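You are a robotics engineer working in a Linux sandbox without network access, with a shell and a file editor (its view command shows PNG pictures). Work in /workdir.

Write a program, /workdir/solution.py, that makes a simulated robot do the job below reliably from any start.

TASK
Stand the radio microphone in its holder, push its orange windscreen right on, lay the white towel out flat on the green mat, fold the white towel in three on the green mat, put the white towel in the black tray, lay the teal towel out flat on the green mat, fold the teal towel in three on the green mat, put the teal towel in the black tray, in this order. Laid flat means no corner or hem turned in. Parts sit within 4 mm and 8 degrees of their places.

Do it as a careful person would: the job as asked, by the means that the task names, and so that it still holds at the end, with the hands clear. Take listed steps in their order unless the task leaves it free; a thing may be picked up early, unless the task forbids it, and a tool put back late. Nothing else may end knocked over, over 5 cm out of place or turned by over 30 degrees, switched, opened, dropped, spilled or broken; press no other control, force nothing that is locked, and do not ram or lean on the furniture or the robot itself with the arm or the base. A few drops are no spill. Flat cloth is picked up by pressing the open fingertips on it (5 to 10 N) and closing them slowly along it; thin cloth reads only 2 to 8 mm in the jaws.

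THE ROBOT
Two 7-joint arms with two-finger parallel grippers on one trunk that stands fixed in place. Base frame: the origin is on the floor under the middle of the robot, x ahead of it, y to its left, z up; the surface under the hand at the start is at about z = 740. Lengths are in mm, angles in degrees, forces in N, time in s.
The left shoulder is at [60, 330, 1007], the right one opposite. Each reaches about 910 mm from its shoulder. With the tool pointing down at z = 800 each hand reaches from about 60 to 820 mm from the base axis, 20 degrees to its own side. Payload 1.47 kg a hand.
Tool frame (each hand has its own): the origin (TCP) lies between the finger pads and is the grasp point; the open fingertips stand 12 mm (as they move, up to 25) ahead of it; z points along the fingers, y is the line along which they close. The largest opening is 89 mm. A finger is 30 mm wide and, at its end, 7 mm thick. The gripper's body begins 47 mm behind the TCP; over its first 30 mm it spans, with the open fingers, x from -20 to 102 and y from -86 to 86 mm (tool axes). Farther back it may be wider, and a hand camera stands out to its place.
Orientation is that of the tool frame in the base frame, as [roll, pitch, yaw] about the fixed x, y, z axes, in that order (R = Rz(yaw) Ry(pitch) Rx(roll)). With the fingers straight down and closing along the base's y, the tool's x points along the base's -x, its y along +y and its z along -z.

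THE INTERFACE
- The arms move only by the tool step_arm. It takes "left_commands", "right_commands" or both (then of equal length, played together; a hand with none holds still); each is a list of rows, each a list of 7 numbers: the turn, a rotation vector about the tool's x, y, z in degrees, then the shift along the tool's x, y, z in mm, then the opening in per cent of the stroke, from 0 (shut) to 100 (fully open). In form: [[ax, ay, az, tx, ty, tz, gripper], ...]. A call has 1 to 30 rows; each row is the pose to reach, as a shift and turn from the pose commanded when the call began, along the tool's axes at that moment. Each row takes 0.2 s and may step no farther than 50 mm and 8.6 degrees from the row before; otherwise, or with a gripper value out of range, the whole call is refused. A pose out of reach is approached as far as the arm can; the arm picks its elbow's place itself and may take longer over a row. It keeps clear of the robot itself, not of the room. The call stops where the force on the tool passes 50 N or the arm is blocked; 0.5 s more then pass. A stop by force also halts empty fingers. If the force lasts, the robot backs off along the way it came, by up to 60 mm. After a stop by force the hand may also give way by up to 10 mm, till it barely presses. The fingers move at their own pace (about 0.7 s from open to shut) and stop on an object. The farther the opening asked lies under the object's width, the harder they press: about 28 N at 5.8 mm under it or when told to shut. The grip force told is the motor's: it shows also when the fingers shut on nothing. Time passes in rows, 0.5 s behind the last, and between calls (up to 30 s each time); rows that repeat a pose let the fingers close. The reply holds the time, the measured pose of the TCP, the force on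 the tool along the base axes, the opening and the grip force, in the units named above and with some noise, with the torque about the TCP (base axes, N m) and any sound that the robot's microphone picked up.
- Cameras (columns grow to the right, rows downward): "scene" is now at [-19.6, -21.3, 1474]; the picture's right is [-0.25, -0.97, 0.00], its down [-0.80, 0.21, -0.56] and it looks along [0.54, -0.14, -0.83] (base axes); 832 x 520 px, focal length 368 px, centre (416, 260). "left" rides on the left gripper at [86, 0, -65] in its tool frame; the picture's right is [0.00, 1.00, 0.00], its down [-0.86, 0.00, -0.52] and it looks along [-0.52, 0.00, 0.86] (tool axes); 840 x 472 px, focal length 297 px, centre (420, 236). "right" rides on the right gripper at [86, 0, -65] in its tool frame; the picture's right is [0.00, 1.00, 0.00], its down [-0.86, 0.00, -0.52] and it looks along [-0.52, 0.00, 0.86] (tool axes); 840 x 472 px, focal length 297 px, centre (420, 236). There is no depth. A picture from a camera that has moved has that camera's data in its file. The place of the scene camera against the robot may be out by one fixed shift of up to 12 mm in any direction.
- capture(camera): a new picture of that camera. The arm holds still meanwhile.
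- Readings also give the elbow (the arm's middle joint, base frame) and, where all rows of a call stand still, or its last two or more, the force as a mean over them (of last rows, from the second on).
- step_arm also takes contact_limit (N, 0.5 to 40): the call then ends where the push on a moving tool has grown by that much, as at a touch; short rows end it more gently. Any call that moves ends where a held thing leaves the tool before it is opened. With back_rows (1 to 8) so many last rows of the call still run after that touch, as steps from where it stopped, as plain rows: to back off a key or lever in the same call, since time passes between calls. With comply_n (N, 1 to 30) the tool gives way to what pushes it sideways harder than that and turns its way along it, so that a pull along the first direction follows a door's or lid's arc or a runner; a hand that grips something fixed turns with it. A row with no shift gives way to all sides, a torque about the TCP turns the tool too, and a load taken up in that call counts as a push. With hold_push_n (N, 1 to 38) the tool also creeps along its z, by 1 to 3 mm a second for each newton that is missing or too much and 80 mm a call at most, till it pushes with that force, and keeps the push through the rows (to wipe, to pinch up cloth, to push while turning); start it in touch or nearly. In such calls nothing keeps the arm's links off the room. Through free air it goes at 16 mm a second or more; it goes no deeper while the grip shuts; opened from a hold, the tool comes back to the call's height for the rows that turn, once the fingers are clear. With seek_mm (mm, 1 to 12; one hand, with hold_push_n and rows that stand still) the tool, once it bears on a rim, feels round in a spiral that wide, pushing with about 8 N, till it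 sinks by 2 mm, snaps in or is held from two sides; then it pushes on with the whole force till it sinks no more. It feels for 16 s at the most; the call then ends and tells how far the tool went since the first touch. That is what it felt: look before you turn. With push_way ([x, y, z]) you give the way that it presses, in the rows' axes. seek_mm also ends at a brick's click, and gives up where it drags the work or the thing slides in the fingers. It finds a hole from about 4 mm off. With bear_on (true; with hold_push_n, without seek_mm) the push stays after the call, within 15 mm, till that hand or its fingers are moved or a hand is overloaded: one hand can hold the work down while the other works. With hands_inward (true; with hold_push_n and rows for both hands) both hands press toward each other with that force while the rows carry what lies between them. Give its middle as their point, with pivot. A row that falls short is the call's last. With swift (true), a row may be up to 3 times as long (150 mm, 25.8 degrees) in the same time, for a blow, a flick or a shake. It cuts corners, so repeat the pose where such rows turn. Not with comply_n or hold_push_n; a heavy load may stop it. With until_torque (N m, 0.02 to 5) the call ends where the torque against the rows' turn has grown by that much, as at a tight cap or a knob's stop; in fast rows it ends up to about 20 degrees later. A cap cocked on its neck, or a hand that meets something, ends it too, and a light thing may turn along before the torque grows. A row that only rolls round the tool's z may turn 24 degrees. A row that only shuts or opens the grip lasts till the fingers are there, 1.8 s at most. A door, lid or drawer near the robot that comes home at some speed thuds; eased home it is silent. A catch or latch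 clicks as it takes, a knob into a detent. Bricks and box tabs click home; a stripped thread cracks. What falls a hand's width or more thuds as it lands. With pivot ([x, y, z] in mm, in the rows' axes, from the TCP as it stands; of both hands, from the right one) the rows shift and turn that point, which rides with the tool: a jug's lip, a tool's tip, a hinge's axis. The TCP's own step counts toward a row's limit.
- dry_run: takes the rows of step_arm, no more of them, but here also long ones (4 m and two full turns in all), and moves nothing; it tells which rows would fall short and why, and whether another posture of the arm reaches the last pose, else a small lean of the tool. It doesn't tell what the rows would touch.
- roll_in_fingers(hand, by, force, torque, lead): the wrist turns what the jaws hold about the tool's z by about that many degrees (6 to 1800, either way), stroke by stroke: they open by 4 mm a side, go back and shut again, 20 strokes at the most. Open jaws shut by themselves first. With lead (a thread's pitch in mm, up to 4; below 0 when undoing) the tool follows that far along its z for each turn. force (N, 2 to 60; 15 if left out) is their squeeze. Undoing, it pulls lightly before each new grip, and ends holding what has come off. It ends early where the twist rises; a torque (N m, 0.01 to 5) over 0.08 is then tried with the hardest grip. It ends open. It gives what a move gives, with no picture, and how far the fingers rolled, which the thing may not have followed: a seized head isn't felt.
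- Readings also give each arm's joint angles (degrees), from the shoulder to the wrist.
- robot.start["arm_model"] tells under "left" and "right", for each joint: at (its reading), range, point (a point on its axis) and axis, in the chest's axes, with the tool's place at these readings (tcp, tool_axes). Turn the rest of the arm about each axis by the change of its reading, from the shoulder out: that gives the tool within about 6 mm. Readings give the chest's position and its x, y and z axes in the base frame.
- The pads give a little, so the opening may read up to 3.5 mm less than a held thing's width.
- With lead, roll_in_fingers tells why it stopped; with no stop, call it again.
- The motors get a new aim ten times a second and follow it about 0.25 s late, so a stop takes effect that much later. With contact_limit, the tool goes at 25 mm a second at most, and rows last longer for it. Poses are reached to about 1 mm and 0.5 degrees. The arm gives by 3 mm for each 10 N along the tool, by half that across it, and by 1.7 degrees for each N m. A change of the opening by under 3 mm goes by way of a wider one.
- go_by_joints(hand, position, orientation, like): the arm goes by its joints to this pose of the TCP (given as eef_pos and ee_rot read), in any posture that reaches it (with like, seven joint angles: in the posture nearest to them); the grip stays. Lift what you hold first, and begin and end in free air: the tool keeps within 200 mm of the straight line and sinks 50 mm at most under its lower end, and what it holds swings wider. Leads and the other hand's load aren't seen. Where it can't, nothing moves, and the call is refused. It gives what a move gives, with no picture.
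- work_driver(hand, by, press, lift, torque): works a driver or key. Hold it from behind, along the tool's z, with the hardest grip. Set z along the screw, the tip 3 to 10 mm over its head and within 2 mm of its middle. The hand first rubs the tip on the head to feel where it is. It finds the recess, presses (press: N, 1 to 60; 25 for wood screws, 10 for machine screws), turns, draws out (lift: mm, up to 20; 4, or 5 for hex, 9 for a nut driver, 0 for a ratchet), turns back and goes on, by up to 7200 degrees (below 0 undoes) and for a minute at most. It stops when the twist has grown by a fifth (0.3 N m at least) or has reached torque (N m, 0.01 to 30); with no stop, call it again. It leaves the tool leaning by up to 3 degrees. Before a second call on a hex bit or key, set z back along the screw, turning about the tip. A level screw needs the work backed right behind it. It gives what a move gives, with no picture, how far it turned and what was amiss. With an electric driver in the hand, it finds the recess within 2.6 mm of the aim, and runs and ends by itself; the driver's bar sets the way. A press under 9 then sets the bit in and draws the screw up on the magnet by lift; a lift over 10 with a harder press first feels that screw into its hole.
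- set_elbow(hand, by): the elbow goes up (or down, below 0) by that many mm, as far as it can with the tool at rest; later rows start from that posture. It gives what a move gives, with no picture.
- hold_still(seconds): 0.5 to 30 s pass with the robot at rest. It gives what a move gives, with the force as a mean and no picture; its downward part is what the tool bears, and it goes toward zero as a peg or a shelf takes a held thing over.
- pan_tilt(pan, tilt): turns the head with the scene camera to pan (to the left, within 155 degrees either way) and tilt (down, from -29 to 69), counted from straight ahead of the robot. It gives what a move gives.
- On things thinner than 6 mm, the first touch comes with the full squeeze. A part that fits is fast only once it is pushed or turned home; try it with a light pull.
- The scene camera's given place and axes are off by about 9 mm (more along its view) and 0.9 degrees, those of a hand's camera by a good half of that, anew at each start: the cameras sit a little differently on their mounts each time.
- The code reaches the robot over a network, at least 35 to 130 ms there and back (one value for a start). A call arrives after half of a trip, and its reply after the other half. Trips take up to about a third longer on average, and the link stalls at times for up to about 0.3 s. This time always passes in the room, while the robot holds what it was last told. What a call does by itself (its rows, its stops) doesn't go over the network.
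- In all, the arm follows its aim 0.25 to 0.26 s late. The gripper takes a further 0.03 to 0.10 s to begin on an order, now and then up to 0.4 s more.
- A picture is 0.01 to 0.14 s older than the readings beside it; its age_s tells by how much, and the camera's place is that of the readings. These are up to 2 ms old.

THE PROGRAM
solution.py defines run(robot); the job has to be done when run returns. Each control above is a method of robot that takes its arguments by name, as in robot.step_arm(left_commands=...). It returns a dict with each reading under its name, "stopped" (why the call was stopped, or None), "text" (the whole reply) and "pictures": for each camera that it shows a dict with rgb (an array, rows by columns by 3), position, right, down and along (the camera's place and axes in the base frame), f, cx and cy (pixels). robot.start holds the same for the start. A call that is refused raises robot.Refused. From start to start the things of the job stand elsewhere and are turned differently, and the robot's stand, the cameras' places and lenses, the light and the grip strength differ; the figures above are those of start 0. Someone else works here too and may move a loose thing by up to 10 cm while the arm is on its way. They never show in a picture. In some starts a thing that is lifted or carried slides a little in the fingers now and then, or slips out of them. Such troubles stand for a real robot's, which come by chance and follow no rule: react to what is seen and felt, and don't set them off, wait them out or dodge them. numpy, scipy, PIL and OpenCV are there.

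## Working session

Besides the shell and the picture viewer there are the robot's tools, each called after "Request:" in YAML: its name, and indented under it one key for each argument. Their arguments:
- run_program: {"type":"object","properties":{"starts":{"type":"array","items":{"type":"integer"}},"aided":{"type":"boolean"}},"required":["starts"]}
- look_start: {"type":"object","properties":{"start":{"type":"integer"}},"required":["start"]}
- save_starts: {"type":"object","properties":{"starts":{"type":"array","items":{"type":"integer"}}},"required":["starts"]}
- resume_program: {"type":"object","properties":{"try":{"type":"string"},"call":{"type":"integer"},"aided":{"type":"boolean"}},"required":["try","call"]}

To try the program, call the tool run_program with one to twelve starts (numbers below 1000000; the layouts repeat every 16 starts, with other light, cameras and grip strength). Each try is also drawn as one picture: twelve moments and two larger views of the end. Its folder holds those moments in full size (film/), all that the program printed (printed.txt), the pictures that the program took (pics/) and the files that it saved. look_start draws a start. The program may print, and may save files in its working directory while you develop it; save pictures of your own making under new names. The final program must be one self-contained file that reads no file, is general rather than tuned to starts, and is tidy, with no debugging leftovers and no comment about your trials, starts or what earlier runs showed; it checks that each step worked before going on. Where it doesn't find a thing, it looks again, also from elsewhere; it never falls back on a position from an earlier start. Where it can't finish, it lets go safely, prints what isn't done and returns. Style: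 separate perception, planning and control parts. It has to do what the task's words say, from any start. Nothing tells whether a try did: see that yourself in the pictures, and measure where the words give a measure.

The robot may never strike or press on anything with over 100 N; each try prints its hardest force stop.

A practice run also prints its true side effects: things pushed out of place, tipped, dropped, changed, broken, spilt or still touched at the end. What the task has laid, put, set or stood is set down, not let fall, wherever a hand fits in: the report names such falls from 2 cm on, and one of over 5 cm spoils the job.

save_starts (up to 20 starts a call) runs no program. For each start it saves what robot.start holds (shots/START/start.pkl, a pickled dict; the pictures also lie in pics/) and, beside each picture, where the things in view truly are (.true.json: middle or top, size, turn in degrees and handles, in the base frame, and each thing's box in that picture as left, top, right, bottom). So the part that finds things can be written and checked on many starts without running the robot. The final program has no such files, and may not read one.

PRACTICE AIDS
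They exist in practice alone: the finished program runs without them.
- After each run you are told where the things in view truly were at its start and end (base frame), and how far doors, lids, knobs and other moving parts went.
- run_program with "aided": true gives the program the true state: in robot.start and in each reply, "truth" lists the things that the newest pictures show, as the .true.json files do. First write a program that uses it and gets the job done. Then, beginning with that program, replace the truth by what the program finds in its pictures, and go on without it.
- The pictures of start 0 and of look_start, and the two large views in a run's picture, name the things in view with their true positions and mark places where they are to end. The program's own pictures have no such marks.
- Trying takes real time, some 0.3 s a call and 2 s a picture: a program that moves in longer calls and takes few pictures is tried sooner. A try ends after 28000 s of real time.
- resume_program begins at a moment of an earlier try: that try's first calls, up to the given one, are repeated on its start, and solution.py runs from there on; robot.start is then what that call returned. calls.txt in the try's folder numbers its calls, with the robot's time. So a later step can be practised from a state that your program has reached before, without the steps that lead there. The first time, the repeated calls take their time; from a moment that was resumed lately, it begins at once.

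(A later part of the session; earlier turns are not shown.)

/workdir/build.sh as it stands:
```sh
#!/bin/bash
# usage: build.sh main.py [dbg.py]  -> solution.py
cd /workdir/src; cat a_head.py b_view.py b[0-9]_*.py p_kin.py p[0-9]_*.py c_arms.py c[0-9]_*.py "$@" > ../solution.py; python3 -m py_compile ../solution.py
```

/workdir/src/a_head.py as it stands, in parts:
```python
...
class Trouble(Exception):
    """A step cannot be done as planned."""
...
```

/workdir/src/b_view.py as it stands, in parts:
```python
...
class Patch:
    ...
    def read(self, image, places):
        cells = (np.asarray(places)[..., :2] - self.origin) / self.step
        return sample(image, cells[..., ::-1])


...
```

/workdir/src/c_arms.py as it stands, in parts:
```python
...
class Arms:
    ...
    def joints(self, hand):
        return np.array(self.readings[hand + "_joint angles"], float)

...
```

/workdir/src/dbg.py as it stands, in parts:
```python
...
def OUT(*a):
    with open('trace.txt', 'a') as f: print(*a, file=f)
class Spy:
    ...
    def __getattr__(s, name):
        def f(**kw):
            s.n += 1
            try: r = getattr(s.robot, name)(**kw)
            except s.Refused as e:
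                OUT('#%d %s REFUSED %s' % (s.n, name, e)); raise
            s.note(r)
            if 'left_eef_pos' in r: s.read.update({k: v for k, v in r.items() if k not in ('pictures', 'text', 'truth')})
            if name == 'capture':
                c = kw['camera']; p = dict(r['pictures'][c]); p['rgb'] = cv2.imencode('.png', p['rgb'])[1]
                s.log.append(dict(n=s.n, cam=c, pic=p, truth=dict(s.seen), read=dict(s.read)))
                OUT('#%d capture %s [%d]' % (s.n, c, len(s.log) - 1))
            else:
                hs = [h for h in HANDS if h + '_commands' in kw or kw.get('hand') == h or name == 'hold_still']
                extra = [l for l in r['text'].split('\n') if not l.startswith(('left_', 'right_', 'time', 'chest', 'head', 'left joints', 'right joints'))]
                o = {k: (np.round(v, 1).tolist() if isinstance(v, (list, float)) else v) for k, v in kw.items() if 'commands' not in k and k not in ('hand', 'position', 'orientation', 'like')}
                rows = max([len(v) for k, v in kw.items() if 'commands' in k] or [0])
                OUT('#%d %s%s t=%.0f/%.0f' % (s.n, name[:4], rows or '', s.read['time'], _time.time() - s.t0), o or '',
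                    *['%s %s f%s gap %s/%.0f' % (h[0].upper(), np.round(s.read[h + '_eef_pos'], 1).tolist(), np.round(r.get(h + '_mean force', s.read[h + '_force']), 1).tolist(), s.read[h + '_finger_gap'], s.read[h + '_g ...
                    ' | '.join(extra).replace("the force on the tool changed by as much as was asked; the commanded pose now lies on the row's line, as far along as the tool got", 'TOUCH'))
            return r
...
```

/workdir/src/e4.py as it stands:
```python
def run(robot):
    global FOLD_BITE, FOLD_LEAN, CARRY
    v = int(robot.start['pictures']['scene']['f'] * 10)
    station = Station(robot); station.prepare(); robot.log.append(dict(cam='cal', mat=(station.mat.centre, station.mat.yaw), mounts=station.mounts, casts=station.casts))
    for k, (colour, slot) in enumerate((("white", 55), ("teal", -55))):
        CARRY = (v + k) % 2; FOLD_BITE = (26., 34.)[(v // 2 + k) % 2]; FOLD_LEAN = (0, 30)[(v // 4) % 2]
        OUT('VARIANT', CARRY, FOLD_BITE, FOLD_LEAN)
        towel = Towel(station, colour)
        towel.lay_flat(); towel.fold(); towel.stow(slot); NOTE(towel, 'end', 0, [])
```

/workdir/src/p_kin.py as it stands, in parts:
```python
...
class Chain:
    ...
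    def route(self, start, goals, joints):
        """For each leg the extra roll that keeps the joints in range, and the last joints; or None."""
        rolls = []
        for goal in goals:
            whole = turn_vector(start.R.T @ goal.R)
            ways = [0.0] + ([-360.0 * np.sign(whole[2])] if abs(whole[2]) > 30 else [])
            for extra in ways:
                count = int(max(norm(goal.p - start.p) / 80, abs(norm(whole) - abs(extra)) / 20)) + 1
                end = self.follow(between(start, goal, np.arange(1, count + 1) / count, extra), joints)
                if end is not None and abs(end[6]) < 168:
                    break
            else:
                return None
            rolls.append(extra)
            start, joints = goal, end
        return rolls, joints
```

```bash
cd /workdir && cat src/c_arms.py src/c1_station.py src/c3_towel.py; cat fake.py dev.py lg.py mont.py
```

```text
# ----------------------------------------------------------------------------
# Control: moving the arms
# ----------------------------------------------------------------------------

class Arms:
    """Turns poses in the base frame into the robot's calls and keeps its newest readings."""

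    def __init__(self, robot):
        self.robot = robot
        self.readings = dict(robot.start)
        self.chain = {hand: Chain(robot.start["arm_model"][hand], robot.start["chest position"],
                                  robot.start["chest axes"]) for hand in HANDS}
        self.aim = {hand: self.pose(hand) for hand in HANDS}
        self.opening = {hand: 0.0 if self.readings[hand + "_grip_force"] > 5 else self.gap(hand)
                        for hand in HANDS}

    def pose(self, hand):
        angles = Rotation.from_euler("xyz", self.readings[hand + "_ee_rot"], degrees=True)
        return Pose(np.array(self.readings[hand + "_eef_pos"], float), angles.as_matrix())

    def joints(self, hand):
        return np.array(self.readings[hand + "_joint angles"], float)

    def gap(self, hand):
        return self.readings[hand + "_finger_gap"]

    def force(self, hand):
        return np.array(self.readings.get(hand + "_mean force", self.readings[hand + "_force"]), float)

    def call(self, control, **arguments):
        try:
            self.readings = getattr(self.robot, control)(**arguments)
        except self.robot.Refused as refusal:
            raise Trouble(f"{control} was refused: {refusal}") from refusal
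        return self.readings

    def settle(self, seconds=0.5):
        """Waits, and bases the next moves of unloaded hands on where they truly are."""
        self.call("hold_still", seconds=seconds)
        for hand in HANDS:
            if norm(self.force(hand)) < 3.5:
                self.aim[hand] = self.pose(hand)

    def route(self, hand, goals):
        return self.chain[hand].route(self.aim[hand], goals, self.joints(hand))

    def play(self, paths, openings=None, **options):
        """Plays one pose a row for each hand. Returns why the robot stopped, or None."""
        count = len(next(iter(paths.values())))
        widths = {hand: np.linspace(self.opening[hand], (openings or {}).get(hand, self.opening[hand]),
                                    count + 1)[1:] for hand in paths}
        for first in range(0, count, 30):
            part = slice(first, first + 30)
            rows = {}
            for hand, path in paths.items():
                aim = self.aim[hand]
                rows[hand + "_commands"] = [
                    np.r_[turn_vector(aim.R.T @ pose.R), aim.to_tool(pose.p), min(100, 100 * width / STROKE)].tolist()
                    for pose, width in zip(path[part], widths[hand][part])]
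            stopped = self.call("step_arm", **rows, **options)["stopped"]
            for hand, path in paths.items():
                wanted, reached = path[part][-1], self.pose(hand)
                miss, twist = norm(wanted.p - reached.p), norm(turn_vector(wanted.R.T @ reached.R))
                yielding = "hold_push_n" in options or "comply_n" in options
                if not stopped and not yielding and (miss > 15 or twist > 6):
                    stopped = f"the {hand} hand fell short"
                self.aim[hand] = reached if stopped or yielding or miss > 6 or twist > 1.5 else wanted
                self.opening[hand] = widths[hand][part][-1]
            if stopped:
                return stopped
        return None

    def glide(self, goals, openings=None, speed=210.0, least_rows=1, **options):
        """Moves the hands together through their poses, on straight legs. Returns as `play` does."""
        goals = {hand: [way] if isinstance(way, Pose) else list(way) for hand, way in goals.items()}
        legs = {}
        for hand, way in goals.items():
            route = self.route(hand, way)
            if route is None:
                raise Trouble(f"the {hand} hand cannot reach {np.round(way[-1].p)}")
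            legs[hand] = list(zip([self.aim[hand]] + way, way, route[0]))
        lengths = np.max([[self._rows_for(*leg, speed) for leg in legs[hand]] for hand in legs], axis=0) + 1e-6
        count = max(least_rows, int(np.ceil(lengths.sum())))
        progress = np.interp(np.arange(1, count + 1) / count, np.r_[0, np.cumsum(lengths)] / lengths.sum(),
                             np.arange(len(lengths) + 1))
        paths = {hand: [] for hand in legs}
        for hand, value in itertools.product(legs, progress):
            index = min(int(value), len(lengths) - 1)
            start, goal, extra = legs[hand][index]
            paths[hand] += between(start, goal, [value - index], extra)
        return self.play(paths, openings, **options)

    @staticmethod
    def _rows_for(start, goal, extra_roll, speed):
        tenth = between(start, goal, [0.1], extra_roll)[0]
        return max(norm(goal.p - start.p) / (0.2 * speed), 10 * norm(turn_vector(start.R.T @ tenth.R)) / 7.6)

    def move(self, goals, openings=None, **options):
        """A move through free air; any stop is trouble."""
        stopped = self.glide(goals, openings, **options)
        if stopped:
            raise Trouble(stopped)

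    def grip(self, openings, rows=1, **options):
        return self.play({hand: [self.aim[hand]] * rows for hand in openings}, openings, **options)

    def touch(self, hand, way, force, speed=25.0):
        """Moves by `way` at most, until the hand meets something. Tells whether it did."""
        return bool(self.glide({hand: self.aim[hand].shifted(way)}, speed=speed, contact_limit=force))

    def by_joints(self, hand, pose, like):
        angles = Rotation.from_matrix(pose.R).as_euler("xyz", degrees=True)
        self.call("go_by_joints", hand=hand, position=pose.p.tolist(), orientation=angles.tolist(),
                  like=[float(angle) for angle in like])
        self.aim[hand] = self.pose(hand)


# ----------------------------------------------------------------------------
# Control: looking
# ----------------------------------------------------------------------------

class Station:
    """The arms and their calibrated cameras at the table."""

    REST_JOINTS = (0, -20, 0, 120, 0, 80, 0)

    def __init__(self, robot):
        self.robot, self.arms = robot, Arms(robot)
        self.mat, self.mounts, self.casts = None, {}, {}

    def look(self, camera):
        picture = self.robot.capture(camera=camera)["pictures"][camera]
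        return View(camera, picture, self.mounts.get(camera, np.zeros(6)), self.casts.get(camera, (0.0, 0.0)))

    def look_from(self, hand, eye, target, camera_side=AHEAD):
        self.arms.move({hand: look_pose(eye, target, camera_side)}, {hand: STROKE})
        self.arms.settle()
        return self.look(hand)

    def rest(self, hand):
        pose = Pose(np.array([430.0, 330 * SIDE[hand], 1060]), pointing_down(0))
        self.arms.by_joints(hand, pose, self.REST_JOINTS)

    def watch_pose(self, hand):
        """A pose beside the mat from which the hand camera sees all of it."""
        outward = SIDE[hand] * LEFT
        foot = self.mat.centre + 55 * AHEAD
        return look_pose(foot + 350 * outward + 400 * UP, foot + 75 * outward, outward)

    def withdraw(self, hands=HANDS):
        """Takes empty hands straight up, then to where they watch the mat."""
        arms = self.arms
        ways = {hand: [self.reachable(hand, [arms.aim[hand].at_height(max(arms.aim[hand].p[2], 900))])[0],
                       self.watch_pose(hand)] for hand in hands}
        if any(norm(way[-1].p - arms.aim[hand].p) > 10 for hand, way in ways.items()):
            arms.move(ways, {hand: STROKE for hand in hands})
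        for hand in hands:
            if abs(arms.joints(hand)[1]) > 55 or abs(arms.joints(hand)[2]) > 100:
                self.rest(hand)
                arms.move({hand: self.watch_pose(hand)})
        arms.settle()

    def reachable(self, hand, poses):
        """The poses, each leant as little as lets the hand go through all of them."""
        chain, start, joints, way = self.arms.chain[hand], self.arms.aim[hand], self.arms.joints(hand), []
        for pose in poses:
            for option in leaning(pose, chain.shoulder):
                route = chain.route(start, [option], joints)
                if route:
                    break
            else:
                raise Trouble(f"the {hand} hand cannot reach {np.round(pose.p)}")
            way.append(option)
            start, joints = option, route[1]
        return way

    def watch_mat(self):
        self.withdraw()
        return [self.look(camera) for camera in HANDS + ("scene",)]

    def prepare(self):
        """Finds the mat and calibrates all three cameras on it."""
        for hand in HANDS:
            self.rest(hand)
        for pan in (-3, -25, 20):
            self.arms.call("pan_tilt", pan=pan, tilt=56)
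            self.arms.settle()
            self.mat = find_mat(self.look("scene"))
            if self.mat:
                break
        else:
            raise Trouble("the green mat is not in sight")
        views = [View(hand, self.robot.start["pictures"][hand]) for hand in HANDS]
        views += [self.look(hand) for hand in HANDS] + self.watch_mat()
        self.mat, self.mounts = calibrate(views, self.mat)
        self.casts = {view.camera: colour_cast(view, self.mat) for view in views[-3:]}


# ----------------------------------------------------------------------------
# Control: one towel
# ----------------------------------------------------------------------------

class Towel:
    """Lays one towel out, folds it and stows it; every step ends with a look at the result."""

    LOW = TABLE_Z + TIP + 8          # the fingertips are just above a layer or two of cloth
    CURTAIN = TABLE_Z + TIP + 305    # the towel hangs free from two corners
    DANGLE = TABLE_Z + TIP + 440     # it hangs free from one

    def __init__(self, station, colour):
        self.station, self.arms, self.mat, self.colour = station, station.arms, station.mat, colour
        self.middle = self.mat.centre + np.clip(-self.mat.centre[1], -50, 50) * LEFT
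        self.outline = None

    # -- seeing ---------------------------------------------------------------

    def survey(self):
        """Finds the towel's outline, on the mat or elsewhere on the table."""
        views = self.station.watch_mat()
        self.outline = Outline.find(views, self.colour, Patch.around(self.mat.centre, self.mat.size + [60, 160]))
        if self.outline is None or self.mat.margin(self.outline.centre) < 40:
            centre = self._search(views[-1])
            hand = "left" if centre[1] > self.mat.centre[1] else "right"
            eye = at_height([max(centre[0], 380), centre[1]], 1170)
            views = [self.station.look_from(hand, eye + shift, centre)
                     for shift in (np.array([80, -190 * SIDE[hand], 0]), np.zeros(3))]
            patch = Patch.around([398, centre[1]], np.array([440, 400]))
            self.outline = Outline.find(views, self.colour, patch)
        if self.outline is None:
            raise Trouble(f"the {self.colour} towel is not in sight")
        return self.outline

    def _search(self, scene):
        table = Patch.around([398, self.mat.centre[1] - 85], np.array([432, 1450]), step=2)
        found = Outline.find([scene], self.colour, table)
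        for hand in reversed(HANDS):
            if found is None:
                target = self.mat.centre + 480 * SIDE[hand] * LEFT - 30 * AHEAD
                found = Outline.find([self.station.look_from(hand, target + 500 * UP, target)], self.colour, table)
        if found is None:
            raise Trouble(f"the {self.colour} towel is not in sight")
        return found.centre

    def is_flat(self):
        return (self.outline.is_rectangle(TOWEL_SIDE - 10, TOWEL_SIDE + 15, slack=10)
                and self.mat.margin(self.outline.places).min() > 0)

    # -- handling -------------------------------------------------------------

    def _approach(self, hand, pinch, flipped):
        pose = pinch.pose(self.LOW, flipped)
        return [pose.at_height(870), pose]

    def _plan_pair(self, pinches, onward):
        """Gives each hand one pinch and its way there; `onward(poses)` tells where the hands go next."""
        pinches = sorted(pinches, key=lambda pinch: -pinch.edge[1])
        chosen, ways = dict(zip(HANDS, pinches)), {}
        outward = pinches[0].edge - pinches[1].edge
        for hand, pinch in chosen.items():
            wanted = unit(SIDE[hand] * outward) + 0.3 * AHEAD
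            for flipped in sorted((False, True), key=lambda flip: -pinch.pose(0, flip).R[:, 0] @ wanted):
                way = self._approach(hand, pinch, flipped)
                if way[0].R[:, 0] @ wanted < -0.3 and norm(outward) < 240:
                    continue
                try:
                    ways[hand] = self.station.reachable(hand, way + onward(hand, way[-1], outward))[:2]
                    break
                except Trouble:
                    continue
            else:
                raise Trouble(f"the {hand} hand cannot reach the {self.colour} towel")
        return chosen, ways

    def _pinch(self, pinches, ways):
        """Presses the open fingertips on and closes them toward the finger that is on the cloth."""
        arms = self.arms
        arms.move({hand: way[0] for hand, way in ways.items()},
                  {hand: pinch.width for hand, pinch in pinches.items()})
        arms.move({hand: way[1] for hand, way in ways.items()}, speed=160)
        fractions = np.linspace(0, 1, 7)[1:]
        arms.play({hand: [arms.aim[hand].shifted(fraction * 0.3 * pinch.width * pinch.inward) for fraction in fractions]
                   for hand, pinch in pinches.items()}, {hand: 0.0 for hand in pinches}, hold_push_n=7)
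        arms.move({hand: arms.aim[hand].shifted(15 * UP) for hand in pinches})
        self._check_hold(pinches)

    def _check_hold(self, hands):
        for hand in hands:
            if self.arms.gap(hand) < 1.0:
                raise Trouble(f"the {hand} hand does not hold the {self.colour} towel")

    def _let_go(self, hands, width=44.0):
        self.arms.grip({hand: width for hand in hands}, rows=2)
        self.arms.move({hand: self.arms.aim[hand].backed(70) for hand in hands})

    def put_down(self):
        """Brings whatever is still held down to the mat, and opens the hands."""
        arms = self.arms
        shut = [hand for hand in HANDS if arms.opening[hand] < 1]
        holding = [hand for hand in shut if arms.gap(hand) >= 1.0 and arms.aim[hand].p[2] > self.LOW + 25]
        if len(holding) == 1:
            self.station.withdraw([hand for hand in HANDS if hand not in holding])
        if holding:
            shift = level(self.middle - np.mean([arms.aim[hand].p for hand in holding], axis=0))
            ways = {hand: self.station.reachable(hand, [arms.aim[hand].shifted(shift),
                                                        arms.aim[hand].shifted(shift - 90 * AHEAD).at_height(800)])
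                    for hand in holding}
            arms.move(ways)
        shut = [hand for hand in shut if arms.opening[hand] < 1]
        if shut:
            self._let_go(shut)

    def _stretch(self):
        """Parts the hands until the cloth between them is taut, then eases it."""
        arms = self.arms
        room = (400 - norm(arms.aim["left"].p - arms.aim["right"].p)) / 2
        taut = arms.glide({hand: arms.aim[hand].shifted(room * SIDE[hand] * LEFT) for hand in HANDS},
                          speed=15, contact_limit=2.5)
        self._check_hold(HANDS)
        if taut:
            arms.move({hand: arms.aim[hand].shifted(-3 * SIDE[hand] * LEFT) for hand in HANDS})

    def _hang_and_lay(self, pinch):
        """Hangs the towel from one place and draws it out over the mat."""
        hand = "left" if pinch.edge[1] > self.mat.centre[1] + 230 else "right"
        start = self.mat.centre + (240 if hand == "left" else -400) * LEFT - 15 * AHEAD
        end = self.mat.centre - 190 * SIDE[hand] * LEFT - 15 * AHEAD
        outward = unit(level(pinch.edge - self.arms.chain[hand].shoulder)) + AHEAD
        flipped = pinch.pose(0, True).R[:, 0] @ outward > 0
        way = self._approach(hand, pinch, flipped)
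        trailing = pointing_down(0)
        way = self.station.reachable(hand, way + [
            Pose(at_height(self.outline.centre, 1120), way[0].R), Pose(at_height(start, self.DANGLE), trailing),
            Pose(at_height(end + 0.07 * (start - end), self.LOW + 20), trailing),
            Pose(at_height(end, self.LOW + 3), trailing)])
        self._pinch({hand: pinch}, {hand: way})
        self.arms.move({hand: way[2:4]})
        self._check_hold([hand])
        self.arms.move({hand: way[4:]}, speed=170)
        self._let_go([hand])

    def _spread_and_lay(self, pinches):
        """Lifts the towel by two places, pulls it taut between them and draws it out over the mat."""
        first, second = sorted(pinches, key=lambda pinch: -pinch.edge[1])
        straighten = turn(wrap(90 - azimuth(first.edge - second.edge)) * UP)
        heads = -1.0 if (straighten @ (first.inward + second.inward))[0] > 0 else 1.0

        def onward(hand, pose, line):
            camera = azimuth(straighten @ pose.R[:, 0])
            if abs(wrap(camera - 90, 180)) < 50:
                camera -= wrap(camera - 90, 180)
            place = self.middle + SIDE[hand] * (min(norm(line), 330) / 2 - 14) * LEFT
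            return [pose.at_height(880)] + [
                Pose(at_height(place + heads * run * AHEAD, z), pointing_down(camera))
                for run, z in ((-195, self.CURTAIN), (85, self.LOW + 18), (125, self.LOW))]

        chosen, ways = self._plan_pair(pinches, onward)
        self._pinch(chosen, ways)
        ways = {hand: self.station.reachable(hand, onward(hand, ways[hand][1], first.edge - second.edge))
                for hand in HANDS}
        self.arms.move({hand: way[:2] for hand, way in ways.items()})
        self._stretch()
        parted = {hand: (self.arms.aim[hand].p - way[1].p) * LEFT for hand, way in ways.items()}
        self.arms.move({hand: self.station.reachable(hand, [pose.shifted(parted[hand]) for pose in way[2:]])
                        for hand, way in ways.items()}, speed=150)
        self._let_go(HANDS)

    # -- the steps ------------------------------------------------------------

    def lay_flat(self):
        futile = 0
        self.survey()
        for _ in range(9):
            if self.is_flat():
                return
            before = self.outline.coverage
            options = list(one_hand_options(self.outline))
            if futile < 2 and self.mat.margin(self.outline.centre) > 40:
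                options += two_hand_options(self.outline)
            options = [option for option in options if all(pinch.pose(0, False).p[0] > 200 for pinch in option[2])]
            promise, kind, pinches = max(options, key=lambda option: option[0])
            NOTE(self, kind, promise, pinches)
            try:
                if kind == "hang":
                    self._hang_and_lay(pinches[0])
                else:
                    self._spread_and_lay(pinches)
            except Trouble as trouble:
                print(f"Laying out the {self.colour} towel: {trouble}; trying again.")
                self.put_down()
            gain = self.survey().coverage - before
            futile = 0 if kind == "hang" or gain > 0.05 or self.outline.coverage > 0.8 else futile + 1
        raise Trouble(f"the {self.colour} towel would not lie flat")

    def _fold_side(self, box, end, travel):
        """Carries the near (end -1) or the far (end 1) hem `travel` inward, over the rest."""
        inward, span = -end * box.axes[0], box.size[1] / 2 - CORNER_INSET
        pinches = side_pinches(self.outline, box, 0, end, (span, -span), bite=FOLD_BITE, width=FOLD_BITE + 10)
        NOTE(self, "fold", travel, pinches)
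        axis = np.cross(UP, inward)

        def onward(hand, pose, _):
            hem = pose.p - (pinches[0].bite - pinches[0].width / 2) * inward
            radius = travel / 2 - pinches[0].bite
            way = []
            for angle, lean in ((45, 0), (90, 0.3), (135, 0.7), (180, 1.0)):
                run = travel / 2 - radius * np.cos(np.radians(angle))
                tip = at_height(hem + run * inward, TABLE_Z + 8 + 10 * lean + 0.85 * radius * np.sin(np.radians(angle)))
                way.append(tip_pose(tip, turn(FOLD_LEAN * lean * axis) @ pose.R))
            return way

        chosen, ways = self._plan_pair(pinches, onward)
        self._pinch(chosen, ways)
        self.arms.move({hand: self.station.reachable(hand, onward(hand, ways[hand][1], None)) for hand in HANDS},
                       speed=100)
        self._check_hold(HANDS)
        self._let_go(HANDS, 30.0)

    def fold(self):
        box = self.outline.fitted_box()
        self._fold_side(box, -1, 184)
        box = self.survey().fitted_box()
        self._fold_side(box, 1, box.size[0] - 6)
        self.survey()

    def stow(self, slot):
        box = self.outline.fitted_box()
        tray = find_tray(self.station.look("scene"))
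        goal = tray.to_base([slot, 0])
        if CARRY == 0:
            pinches = [side_pinches(self.outline, box, 1, end, [0], bite=44.0, width=54.0)[0] for end in (1, -1)]
        else:
            pinches = [Pinch(box.to_base([0, end * (box.size[1] / 2 - 25)]), box.axes[0], 44.0, 88.0) for end in (1, -1)]
        NOTE(self, "stow", 0, pinches)

        def onward(hand, pose, _):
            there = pose.turned((tray.yaw - box.yaw) * UP, box.centre).shifted(goal - box.centre)
            return [pose.at_height(850), there.at_height(850), there.at_height(self.LOW + 6)]

        chosen, ways = self._plan_pair(pinches, onward)
        self._pinch(chosen, ways)
        ways = {hand: self.station.reachable(hand, onward(hand, self.arms.aim[hand], None)) for hand in HANDS}
        self.arms.move({hand: way[:1] for hand, way in ways.items()}, speed=120)
        self.station.look("scene"); self.station.look("right")
        self.arms.move({hand: way[1:] for hand, way in ways.items()}, speed=120)
        self._let_go(HANDS, 36.0 if CARRY == 0 else 80.0)
        self.station.withdraw()
        self.station.look("scene")


"""Kinematic stand-in for the robot with flat painted pictures, to catch coding errors offline."""
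import pickle,numpy as np,cv2,sys,os
os.chdir('/workdir/tmp'); open('trace.txt','w').close()
G={'__name__':'__main__'}; exec(compile(open('/workdir/solution.py').read(),'/workdir/solution.py','exec'),G)
globals().update({k:v for k,v in G.items() if k!='print'})
class Fake:
    class Refused(Exception): pass
    def __init__(s,i,my):
        s.start=pickle.load(open(f'/workdir/shots/{i}/start.pkl','rb')); s.r=dict(s.start); s.my=my; s.k=0
        s.ch={h:Chain(s.start['arm_model'][h],s.start['chest position'],s.start['chest axes']) for h in HANDS}
        s.q={h:np.array(s.r[h+'_joint angles']) for h in HANDS}; s.P={h:s.ch[h].forward(s.q[h])[0] for h in HANDS}
    def out(s,st=None):
        for h in HANDS:
            s.r[h+'_eef_pos']=s.P[h].p.tolist(); s.r[h+'_ee_rot']=Rotation.from_matrix(s.P[h].R).as_euler('xyz',degrees=True).tolist(); s.r[h+'_joint angles']=s.q[h].tolist()
        return dict(s.r,stopped=st,text='')
    def hold_still(s,seconds): s.r['time']+=seconds; return s.out()
    def pan_tilt(s,**k): return s.out()
    def go_by_joints(s,hand,position,orientation,like):
        s.P[hand]=Pose(np.array(position),Rotation.from_euler('xyz',orientation,degrees=True).as_matrix()); s.q[hand]=s.ch[hand].solve(s.P[hand],np.array(like)); return s.out()
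    def step_arm(s,**k):
        rel=False
        for h in HANDS:
            P0=s.P[h]
            for row in k.get(h+'_commands',[]):
                P=Pose(P0.to_base(np.array(row[3:6])),P0.R@turn(row[:3]))
                assert norm(P.p-s.P[h].p)<=50 and norm(turn_vector(P.R.T@s.P[h].R))<=8.6
                q=s.ch[h].solve(P,s.q[h])
                if q is None: print('short',h,P.p,s.q[h])
                else: s.q[h]=q
                s.P[h]=P; rel|=s.r[h+'_finger_gap']==5 and row[6]>6; s.r[h+'_finger_gap']=max(5,row[6]*.89)
                if 'contact_limit' in k: break
        s.k+=rel; s.r['time']+=.5+.2*max(len(k.get(h+'_commands',[])) for h in HANDS)
        return s.out('touch' if 'contact_limit' in k else None)
    def capture(s,camera):
        p=dict(s.start['pictures'][camera])
        if camera!='scene':
            P=s.P[camera]; p.update(position=P.to_base(HAND_CAMERA),right=P.R[:,1],down=P.R@[-.856,0,-.517],along=P.R@[-.517,0,.856])
        v=View(camera,p); W=np.full((1200,2400,3),150,np.uint8); my=s.my
        def poly(pts,c): cv2.fillPoly(W,[np.array([[y+my+1200,x] for x,y in pts],np.int32)],c)
        def rect(x0,x1,y0,y1): return [(x0,y0),(x1,y0),(x1,y1),(x0,y1)]
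        poly(rect(210,640,-260,260),(80,122,88)); poly(rect(312,562,339,689),(20,20,20)); poly(rect(320,554,347,681),(70,70,70))
        seq=[[(250,-400),(400,-380),(410,-480),(330,-540)],[(400,200),(480,-100),(400,-180),(320,-100)],[(300,200),(520,0),(350,-187),(290,-150)],rect(265,565,-110,190),rect(365,565,-110,190),rect(365,465,-110,190),rect(440,540,365,665)]
        poly(seq[min(s.k,6)],(210,205,185)); poly([(x-(110 if s.k>11 else 0),y-(250 if s.k<7 else 0)) for x,y in seq[min(max(0,s.k-6),6)]],(48,86,82))
        X=v.on_level(np.moveaxis(np.indices(v.brightness.shape)[::-1],0,-1),741)
        p['rgb']=cv2.remap(W,(X[...,1]+1200).astype(np.float32),X[...,0].astype(np.float32),cv2.INTER_LINEAR)
        return dict(pictures={camera:p},stopped=None,text='')
G['run'](Fake(int(sys.argv[1]),int(sys.argv[2])))
import pickle,json,glob,os
from lg import load,mont
for f in sorted(glob.glob('/workdir/src/[ab]_*.py'))+sorted(glob.glob('/workdir/src/b[0-9]_*.py'))+['/workdir/src/p_kin.py']+sorted(glob.glob('/workdir/src/p[0-9]_*.py')):
    exec(compile(open(f).read(),f,'exec'))
def start(i):
    s=pickle.load(open(f'/workdir/shots/{i}/start.pkl','rb')); T={}
    for c in ('scene','left','right'):
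        for t in json.load(open(f'/workdir/shots/{i}/pics/000_{c}.true.json'))['things']: T[t['name']]=t
    return s,T
def bgr(a): return np.ascontiguousarray(np.nan_to_num(a).clip(0,255).astype(np.uint8)[:,:,::-1])
if os.path.exists('/workdir/tmp/a.png'): os.remove('/workdir/tmp/a.png')
def draw_outline(o,view,truth=None,grasps=None,P=None,text=''):
    P=P or o.patch
    im=bgr(view.from_above(view.rgb,P,743))[::-1,::-1].copy()
    def px(X):
        c=(np.asarray(X)[:2]-P.origin)/P.step; return (int(round(P.shape[1]-1-c[1])),int(round(P.shape[0]-1-c[0])))
    if o is not None:
        for X,h in zip(o.places,o.heights): cv2.circle(im,px(X),1,(255,255,0) if h<4 else (0,200,255) if h<9 else (0,0,255),-1)
        for c in o.corners:
            cv2.putText(im,'%.1f'%c.trust,px(c.place-22*c.inward+[0,12,0]),0,.5,(0,255,255) if c.trust>.3 else (0,0,0),1+(c.trust>.3))
            if c.trust>.3:
                for h in c.hems: cv2.circle(im,px(h.places[-1]),4,(255,255,255),1)
    for i,X in enumerate(truth or []): cv2.circle(im,px(X),5,(255,0,255),2)
    for g in grasps or []: cv2.line(im,px(g.edge-8*g.inward),px(g.edge+g.bite*g.inward),(255,0,0),4)
    cv2.putText(im,text,(4,im.shape[0]-8),0,.6,(255,255,255),2)
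    return im
import pickle,cv2,numpy as np,glob
from mont import mont
np.set_printoptions(precision=1,suppress=True,linewidth=200)
def load(run):
    L=pickle.load(open(glob.glob(f'runs/{run}')[0]+'/log.pkl','rb'))
    for e in [e for e in L if 'pic' in e]: e['pic']['rgb']=cv2.imdecode(e['pic']['rgb'],1)
    return L
def proj(p,X):
    d=np.asarray(X,float)-p['position']; z=d@p['along']
    return np.stack([p['cx']+p['f']*(d@p['right'])/z,p['cy']+p['f']*(d@p['down'])/z],-1)
def show(e,name=None):
    im=e['pic']['rgb'][:,:,::-1].copy()
    if name:
        for i,u in enumerate(proj(e['pic'],e['truth'][name]['own_corners'])):
            cv2.circle(im,tuple(map(int,u)),3,(0,0,255),1); cv2.putText(im,str(i),(int(u[0])+5,int(u[1])),0,.5,(0,0,255),1)
    return im
import cv2,sys,numpy as np
def mont(ims,cols,out,scale=1.0,labels=None):
    ims=[cv2.imread(i) if isinstance(i,str) else i for i in ims]
    ims=[cv2.resize(i,None,fx=scale,fy=scale,interpolation=cv2.INTER_AREA if scale<1 else cv2.INTER_CUBIC) for i in ims]
    h=max(i.shape[0] for i in ims); w=max(i.shape[1] for i in ims)
    rows=(len(ims)+cols-1)//cols
    M=np.zeros((rows*h,cols*w,3),np.uint8)
    for k,i in enumerate(ims):
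        if i.ndim==2: i=cv2.cvtColor(i,cv2.COLOR_GRAY2BGR)
        i=i.copy()
        if labels: cv2.putText(i,str(labels[k]),(5,18),0,0.6,(0,255,255),2)
        M[k//cols*h:k//cols*h+i.shape[0],k%cols*w:k%cols*w+i.shape[1]]=i
    cv2.imwrite(out,M)
if __name__=='__main__':
    mont(sys.argv[4:],int(sys.argv[2]),sys.argv[1],float(sys.argv[3]),[a.split('/')[-1][:-4] for a in sys.argv[4:]])
```

```bash
cd /workdir && sed -i "s/    with open('trace.txt', 'a') as f: print(\*a, file=f)/    with open('trace.txt', 'a') as f: f.write(' '.join(map(str, a)) + '\\\\n')/" src/dbg.py && grep -n "trace.txt" src/dbg.py && ./build.sh e4.py dbg.py && time python3 fake.py 11 -20 2>&1 | tail; grep -v '^#' tmp/trace.txt | cut -c1-200 | tail -40
```

```text
5:    with open('trace.txt', 'a') as f: f.write(' '.join(map(str, a)) + '\n')
VARIANT 0 34.0 30
>> white hang 0.19 cov 0.17 box [118.9 131.6] dev 21 [] None None
>> white skew 0.36 cov 0.33 box [123.8 263.8] dev 67 [] None None
>> white hem 0.98 cov 0.52 box [228.2 217.6] dev 65 [] None None
>> white fold 184.00 cov 0.98 box [295.5 296.3] dev 2 [] None None
>> white fold 191.42 cov 0.65 box [197.4 296.4] dev 2 [] None None
>> white stow 0.00 cov 0.33 box [ 98.7 296.5] dev 1 [] None None
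>> white end 0.00 cov 0.33 box [ 98.7 296.5] dev 1 [] None None
VARIANT 1 26.0 30
>> teal hang 0.19 cov 0.16 box [116.7 129.4] dev 21 [] None None
>> teal skew 0.36 cov 0.32 box [120.5 259. ] dev 64 [] None None
>> teal hem 0.95 cov 0.51 box [223.7 215.4] dev 64 [] None None
>> teal fold 184.00 cov 0.95 box [291.8 292.6] dev 2 [] None None
>> teal fold 187.88 cov 0.64 box [193.9 292.7] dev 2 [] None None
>> teal stow 0.00 cov 0.31 box [ 94.5 292.9] dev 1 [] None None
>> teal end 0.00 cov 0.31 box [ 94.5 292.9] dev 1 [] None None
real	0m9.511s
user	0m8.323s
sys	0m0.952s
```

```bash
cd /workdir && python3 fake.py 0 -170 2>&1 | tail; grep -v '^#' tmp/trace.txt | cut -c1-200 | tail -40; tail -3 tmp/trace.txt | cut -c1-200
```

```text
EXC Traceback (most recent call last):
  File "/workdir/solution.py", line 1088, in lay_flat
    self._spread_and_lay(pinches)
    ~~~~~~~~~~~~~~~~~~~~^^^^^^^^^
  File "/workdir/solution.py", line 1059, in _spread_and_lay
    self._pinch(chosen, ways)
    ~~~~~~~~~~~^^^^^^^^^^^^^^
  File "/workdir/solution.py", line 985, in _pinch
    arms.move({hand: arms.aim[hand].shifted(15 * UP) for hand in pinches})
    ~~~~~~~~~^^^^^^^^^^^^^^^^^^^^^^^^^^^^^^^^^^^^^^^^^^^^^^^^^^^^^^^^^^^^^
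  File "/workdir/solution.py", line 802, in move
    stopped = self.glide(goals, openings, **options)
  File "/workdir/solution.py", line 782, in glide
    raise Trouble(f"the {hand} hand cannot reach {np.round(way[-1].p)}")
Trouble: the left hand cannot reach [303.  -4. 788.]

During handling of the above exception, another exception occurred:

Traceback (most recent call last):
  File "/workdir/solution.py", line 1204, in run
    try: _run(SPY)
         ~~~~^^^^^
  File "/workdir/solution.py", line 1160, in run
    towel.lay_flat(); towel.fold(); towel.stow(slot); NOTE(towel, 'end', 0, [])
    ~~~~~~~~~~~~~~^^
  File "/workdir/solution.py", line 1091, in lay_flat
    self.put_down()
    ~~~~~~~~~~~~~^^
  File "/workdir/solution.py", line 1012, in put_down
    self._let_go(shut)
    ~~~~~~~~~~~~^^^^^^
  File "/workdir/solution.py", line 995, in _let_go
    self.arms.move({hand: self.arms.aim[hand].backed(70) for hand in hands})
    ~~~~~~~~~~~~~~^^^^^^^^^^^^^^^^^^^^^^^^^^^^^^^^^^^^^^^^^^^^^^^^^^^^^^^^^^
  File "/workdir/solution.py", line 802, in move
    stopped = self.glide(goals, openings, **options)
  File "/workdir/solution.py", line 782, in glide
    raise Trouble(f"the {hand} hand cannot reach {np.round(way[-1].p)}")
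Trouble: the left hand cannot reach [303.  -4. 843.]

    raise Trouble(f"the {hand} hand cannot reach {np.round(way[-1].p)}")
Trouble: the left hand cannot reach [303.  -4. 843.]
```

```bash
cd /workdir && python3 - <<'E'
import re
s=open('src/p_kin.py').read()
s=s.replace("""                if end is not None and abs(end[6]) < 168:
""","""                if end is not None and abs(end[6]) < max(163, abs(joints[6]) + 1):
""")
open('src/p_kin.py','w').write(s)
s=open('src/c_arms.py').read()
s=s.replace("""            route = self.route(hand, way)
            if route is None:
                raise Trouble(f"the {hand} hand cannot reach {np.round(way[-1].p)}")
            legs[hand] = list(zip([self.aim[hand]] + way, way, route[0]))
""","""            route = self.route(hand, way)
            legs[hand] = list(zip([self.aim[hand]] + way, way, route[0] if route else np.zeros(len(way))))
""")
open('src/c_arms.py','w').write(s)
s=open('src/dbg.py').read()
s=s.replace("""'%s %s f%s gap %s/%.0f' % (h[0].upper(), np.round(s.read[h + '_eef_pos'], 1).tolist(),""","""'%s %s q%s f%s gap %s/%.0f' % (h[0].upper(), np.round(s.read[h + '_eef_pos'], 1).tolist(), ','.join('%.0f' % q for q in s.read[h + '_joint angles']),""")
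open('src/dbg.py','w').write(s)
E
./build.sh e4.py dbg.py; python3 fake.py 0 -170 2>&1 | tail; grep -v '^#' tmp/trace.txt | cut -c1-200 | tail -20; grep -B1 -A8 "white hem" tmp/trace.txt | cut -c1-250
```

```text
VARIANT 1 26.0 30
>> white hang 0.19 cov 0.17 box [119.5 133.6] dev 21 [] None None
>> white skew 0.36 cov 0.33 box [124.4 265.2] dev 67 [] None None
>> white hem 0.99 cov 0.53 box [230.7 218.4] dev 66 [] None None
>> white fold 184.00 cov 0.97 box [296.3 292.5] dev 2 [] None None
>> white fold 191.38 cov 0.65 box [197.4 292.2] dev 1 [] None None
>> white stow 0.00 cov 0.32 box [ 98.4 292.5] dev 1 [] None None
>> white end 0.00 cov 0.32 box [ 98.4 292.5] dev 1 [] None None
VARIANT 0 34.0 30
>> teal hang 0.19 cov 0.17 box [117.5 131.7] dev 21 [] None None
>> teal skew 0.36 cov 0.32 box [120.3 259.4] dev 65 [] None None
>> teal hem 0.96 cov 0.51 box [227.9 213.5] dev 65 [] None None
>> teal fold 184.00 cov 0.95 box [292.9 290.3] dev 1 [] None None
>> teal fold 187.99 cov 0.63 box [194. 290.] dev 2 [] None None
>> teal stow 0.00 cov 0.31 box [ 94.7 290.3] dev 1 [] None None
>> teal end 0.00 cov 0.31 box [ 94.7 290.3] dev 1 [] None None
#50 capture scene [19]
>> white hem 0.99 cov 0.53 box [230.7 218.4] dev 66 [] None None
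#51 step9 t=56/2  L [306.4, 12.8, 872.7] q10,-21,49,157,41,19,160 f[-0.1, 0.9, -0.5] gap 44.00000000000001/0 R [494.5, -161.3, 870.0] q7,7,14,126,-2,47,66 f[-0.2, 0.2, 0.2] gap 44.00000000000001/0 
#52 step4 t=57/2  L [309.0, 9.5, 774.9] q-70,-12,129,150,38,13,162 f[-0.1, 0.9, -0.5] gap 44.00000000000001/0 R [494.5, -161.3, 773.0] q8,19,13,129,-8,32,70 f[-0.2, 0.2, 0.2] gap 44.00000000000001/0 
#53 step6 t=59/2 {'hold_push_n': 7} L [300.1, -0.3, 774.9] q-68,-13,129,150,38,13,164 f[-0.1, 0.9, -0.5] gap 5/0 R [485.5, -171.0, 773.0] q7,17,13,132,-7,31,69 f[-0.2, 0.2, 0.2] gap 5/0 
#54 step1 t=60/2  L [300.1, -0.3, 789.9] q-59,-10,118,151,28,14,171 f[-0.1, 0.9, -0.5] gap 5/0 R [485.5, -171.0, 788.0] q7,15,13,132,-6,34,68 f[-0.2, 0.2, 0.2] gap 5/0 
#55 step11 t=62/2  L [228.1, -10.4, 1070.0] q8,-29,43,119,19,84,135 f[-0.1, 0.9, -0.5] gap 5/0 R [228.1, -229.6, 1070.0] q5,-59,13,142,11,97,103 f[-0.2, 0.2, 0.2] gap 5/0 
#56 step30 t=69/2 {'contact_limit': 2.5} L [228.1, -7.5, 1070.0] q8,-29,43,119,19,84,135 f[-0.1, 0.9, -0.5] gap 5/0 R [228.1, -232.5, 1070.0] q5,-59,13,142,11,97,103 f[-0.2, 0.2, 0.2] gap 5/0 
#57 step1 t=70/2  L [228.1, -10.5, 1070.0] q8,-29,43,119,19,84,135 f[-0.1, 0.9, -0.5] gap 5/0 R [228.1, -229.5, 1070.0] q5,-59,13,142,11,97,103 f[-0.2, 0.2, 0.2] gap 5/0 
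#58 step15 t=73/2  L [548.1, -10.5, 773.0] q7,44,34,96,-31,50,144 f[-0.1, 0.9, -0.5] gap 5/0 R [548.1, -229.5, 773.0] q-6,24,17,122,-12,36,110 f[-0.2, 0.2, 0.2] gap 5/0 
```

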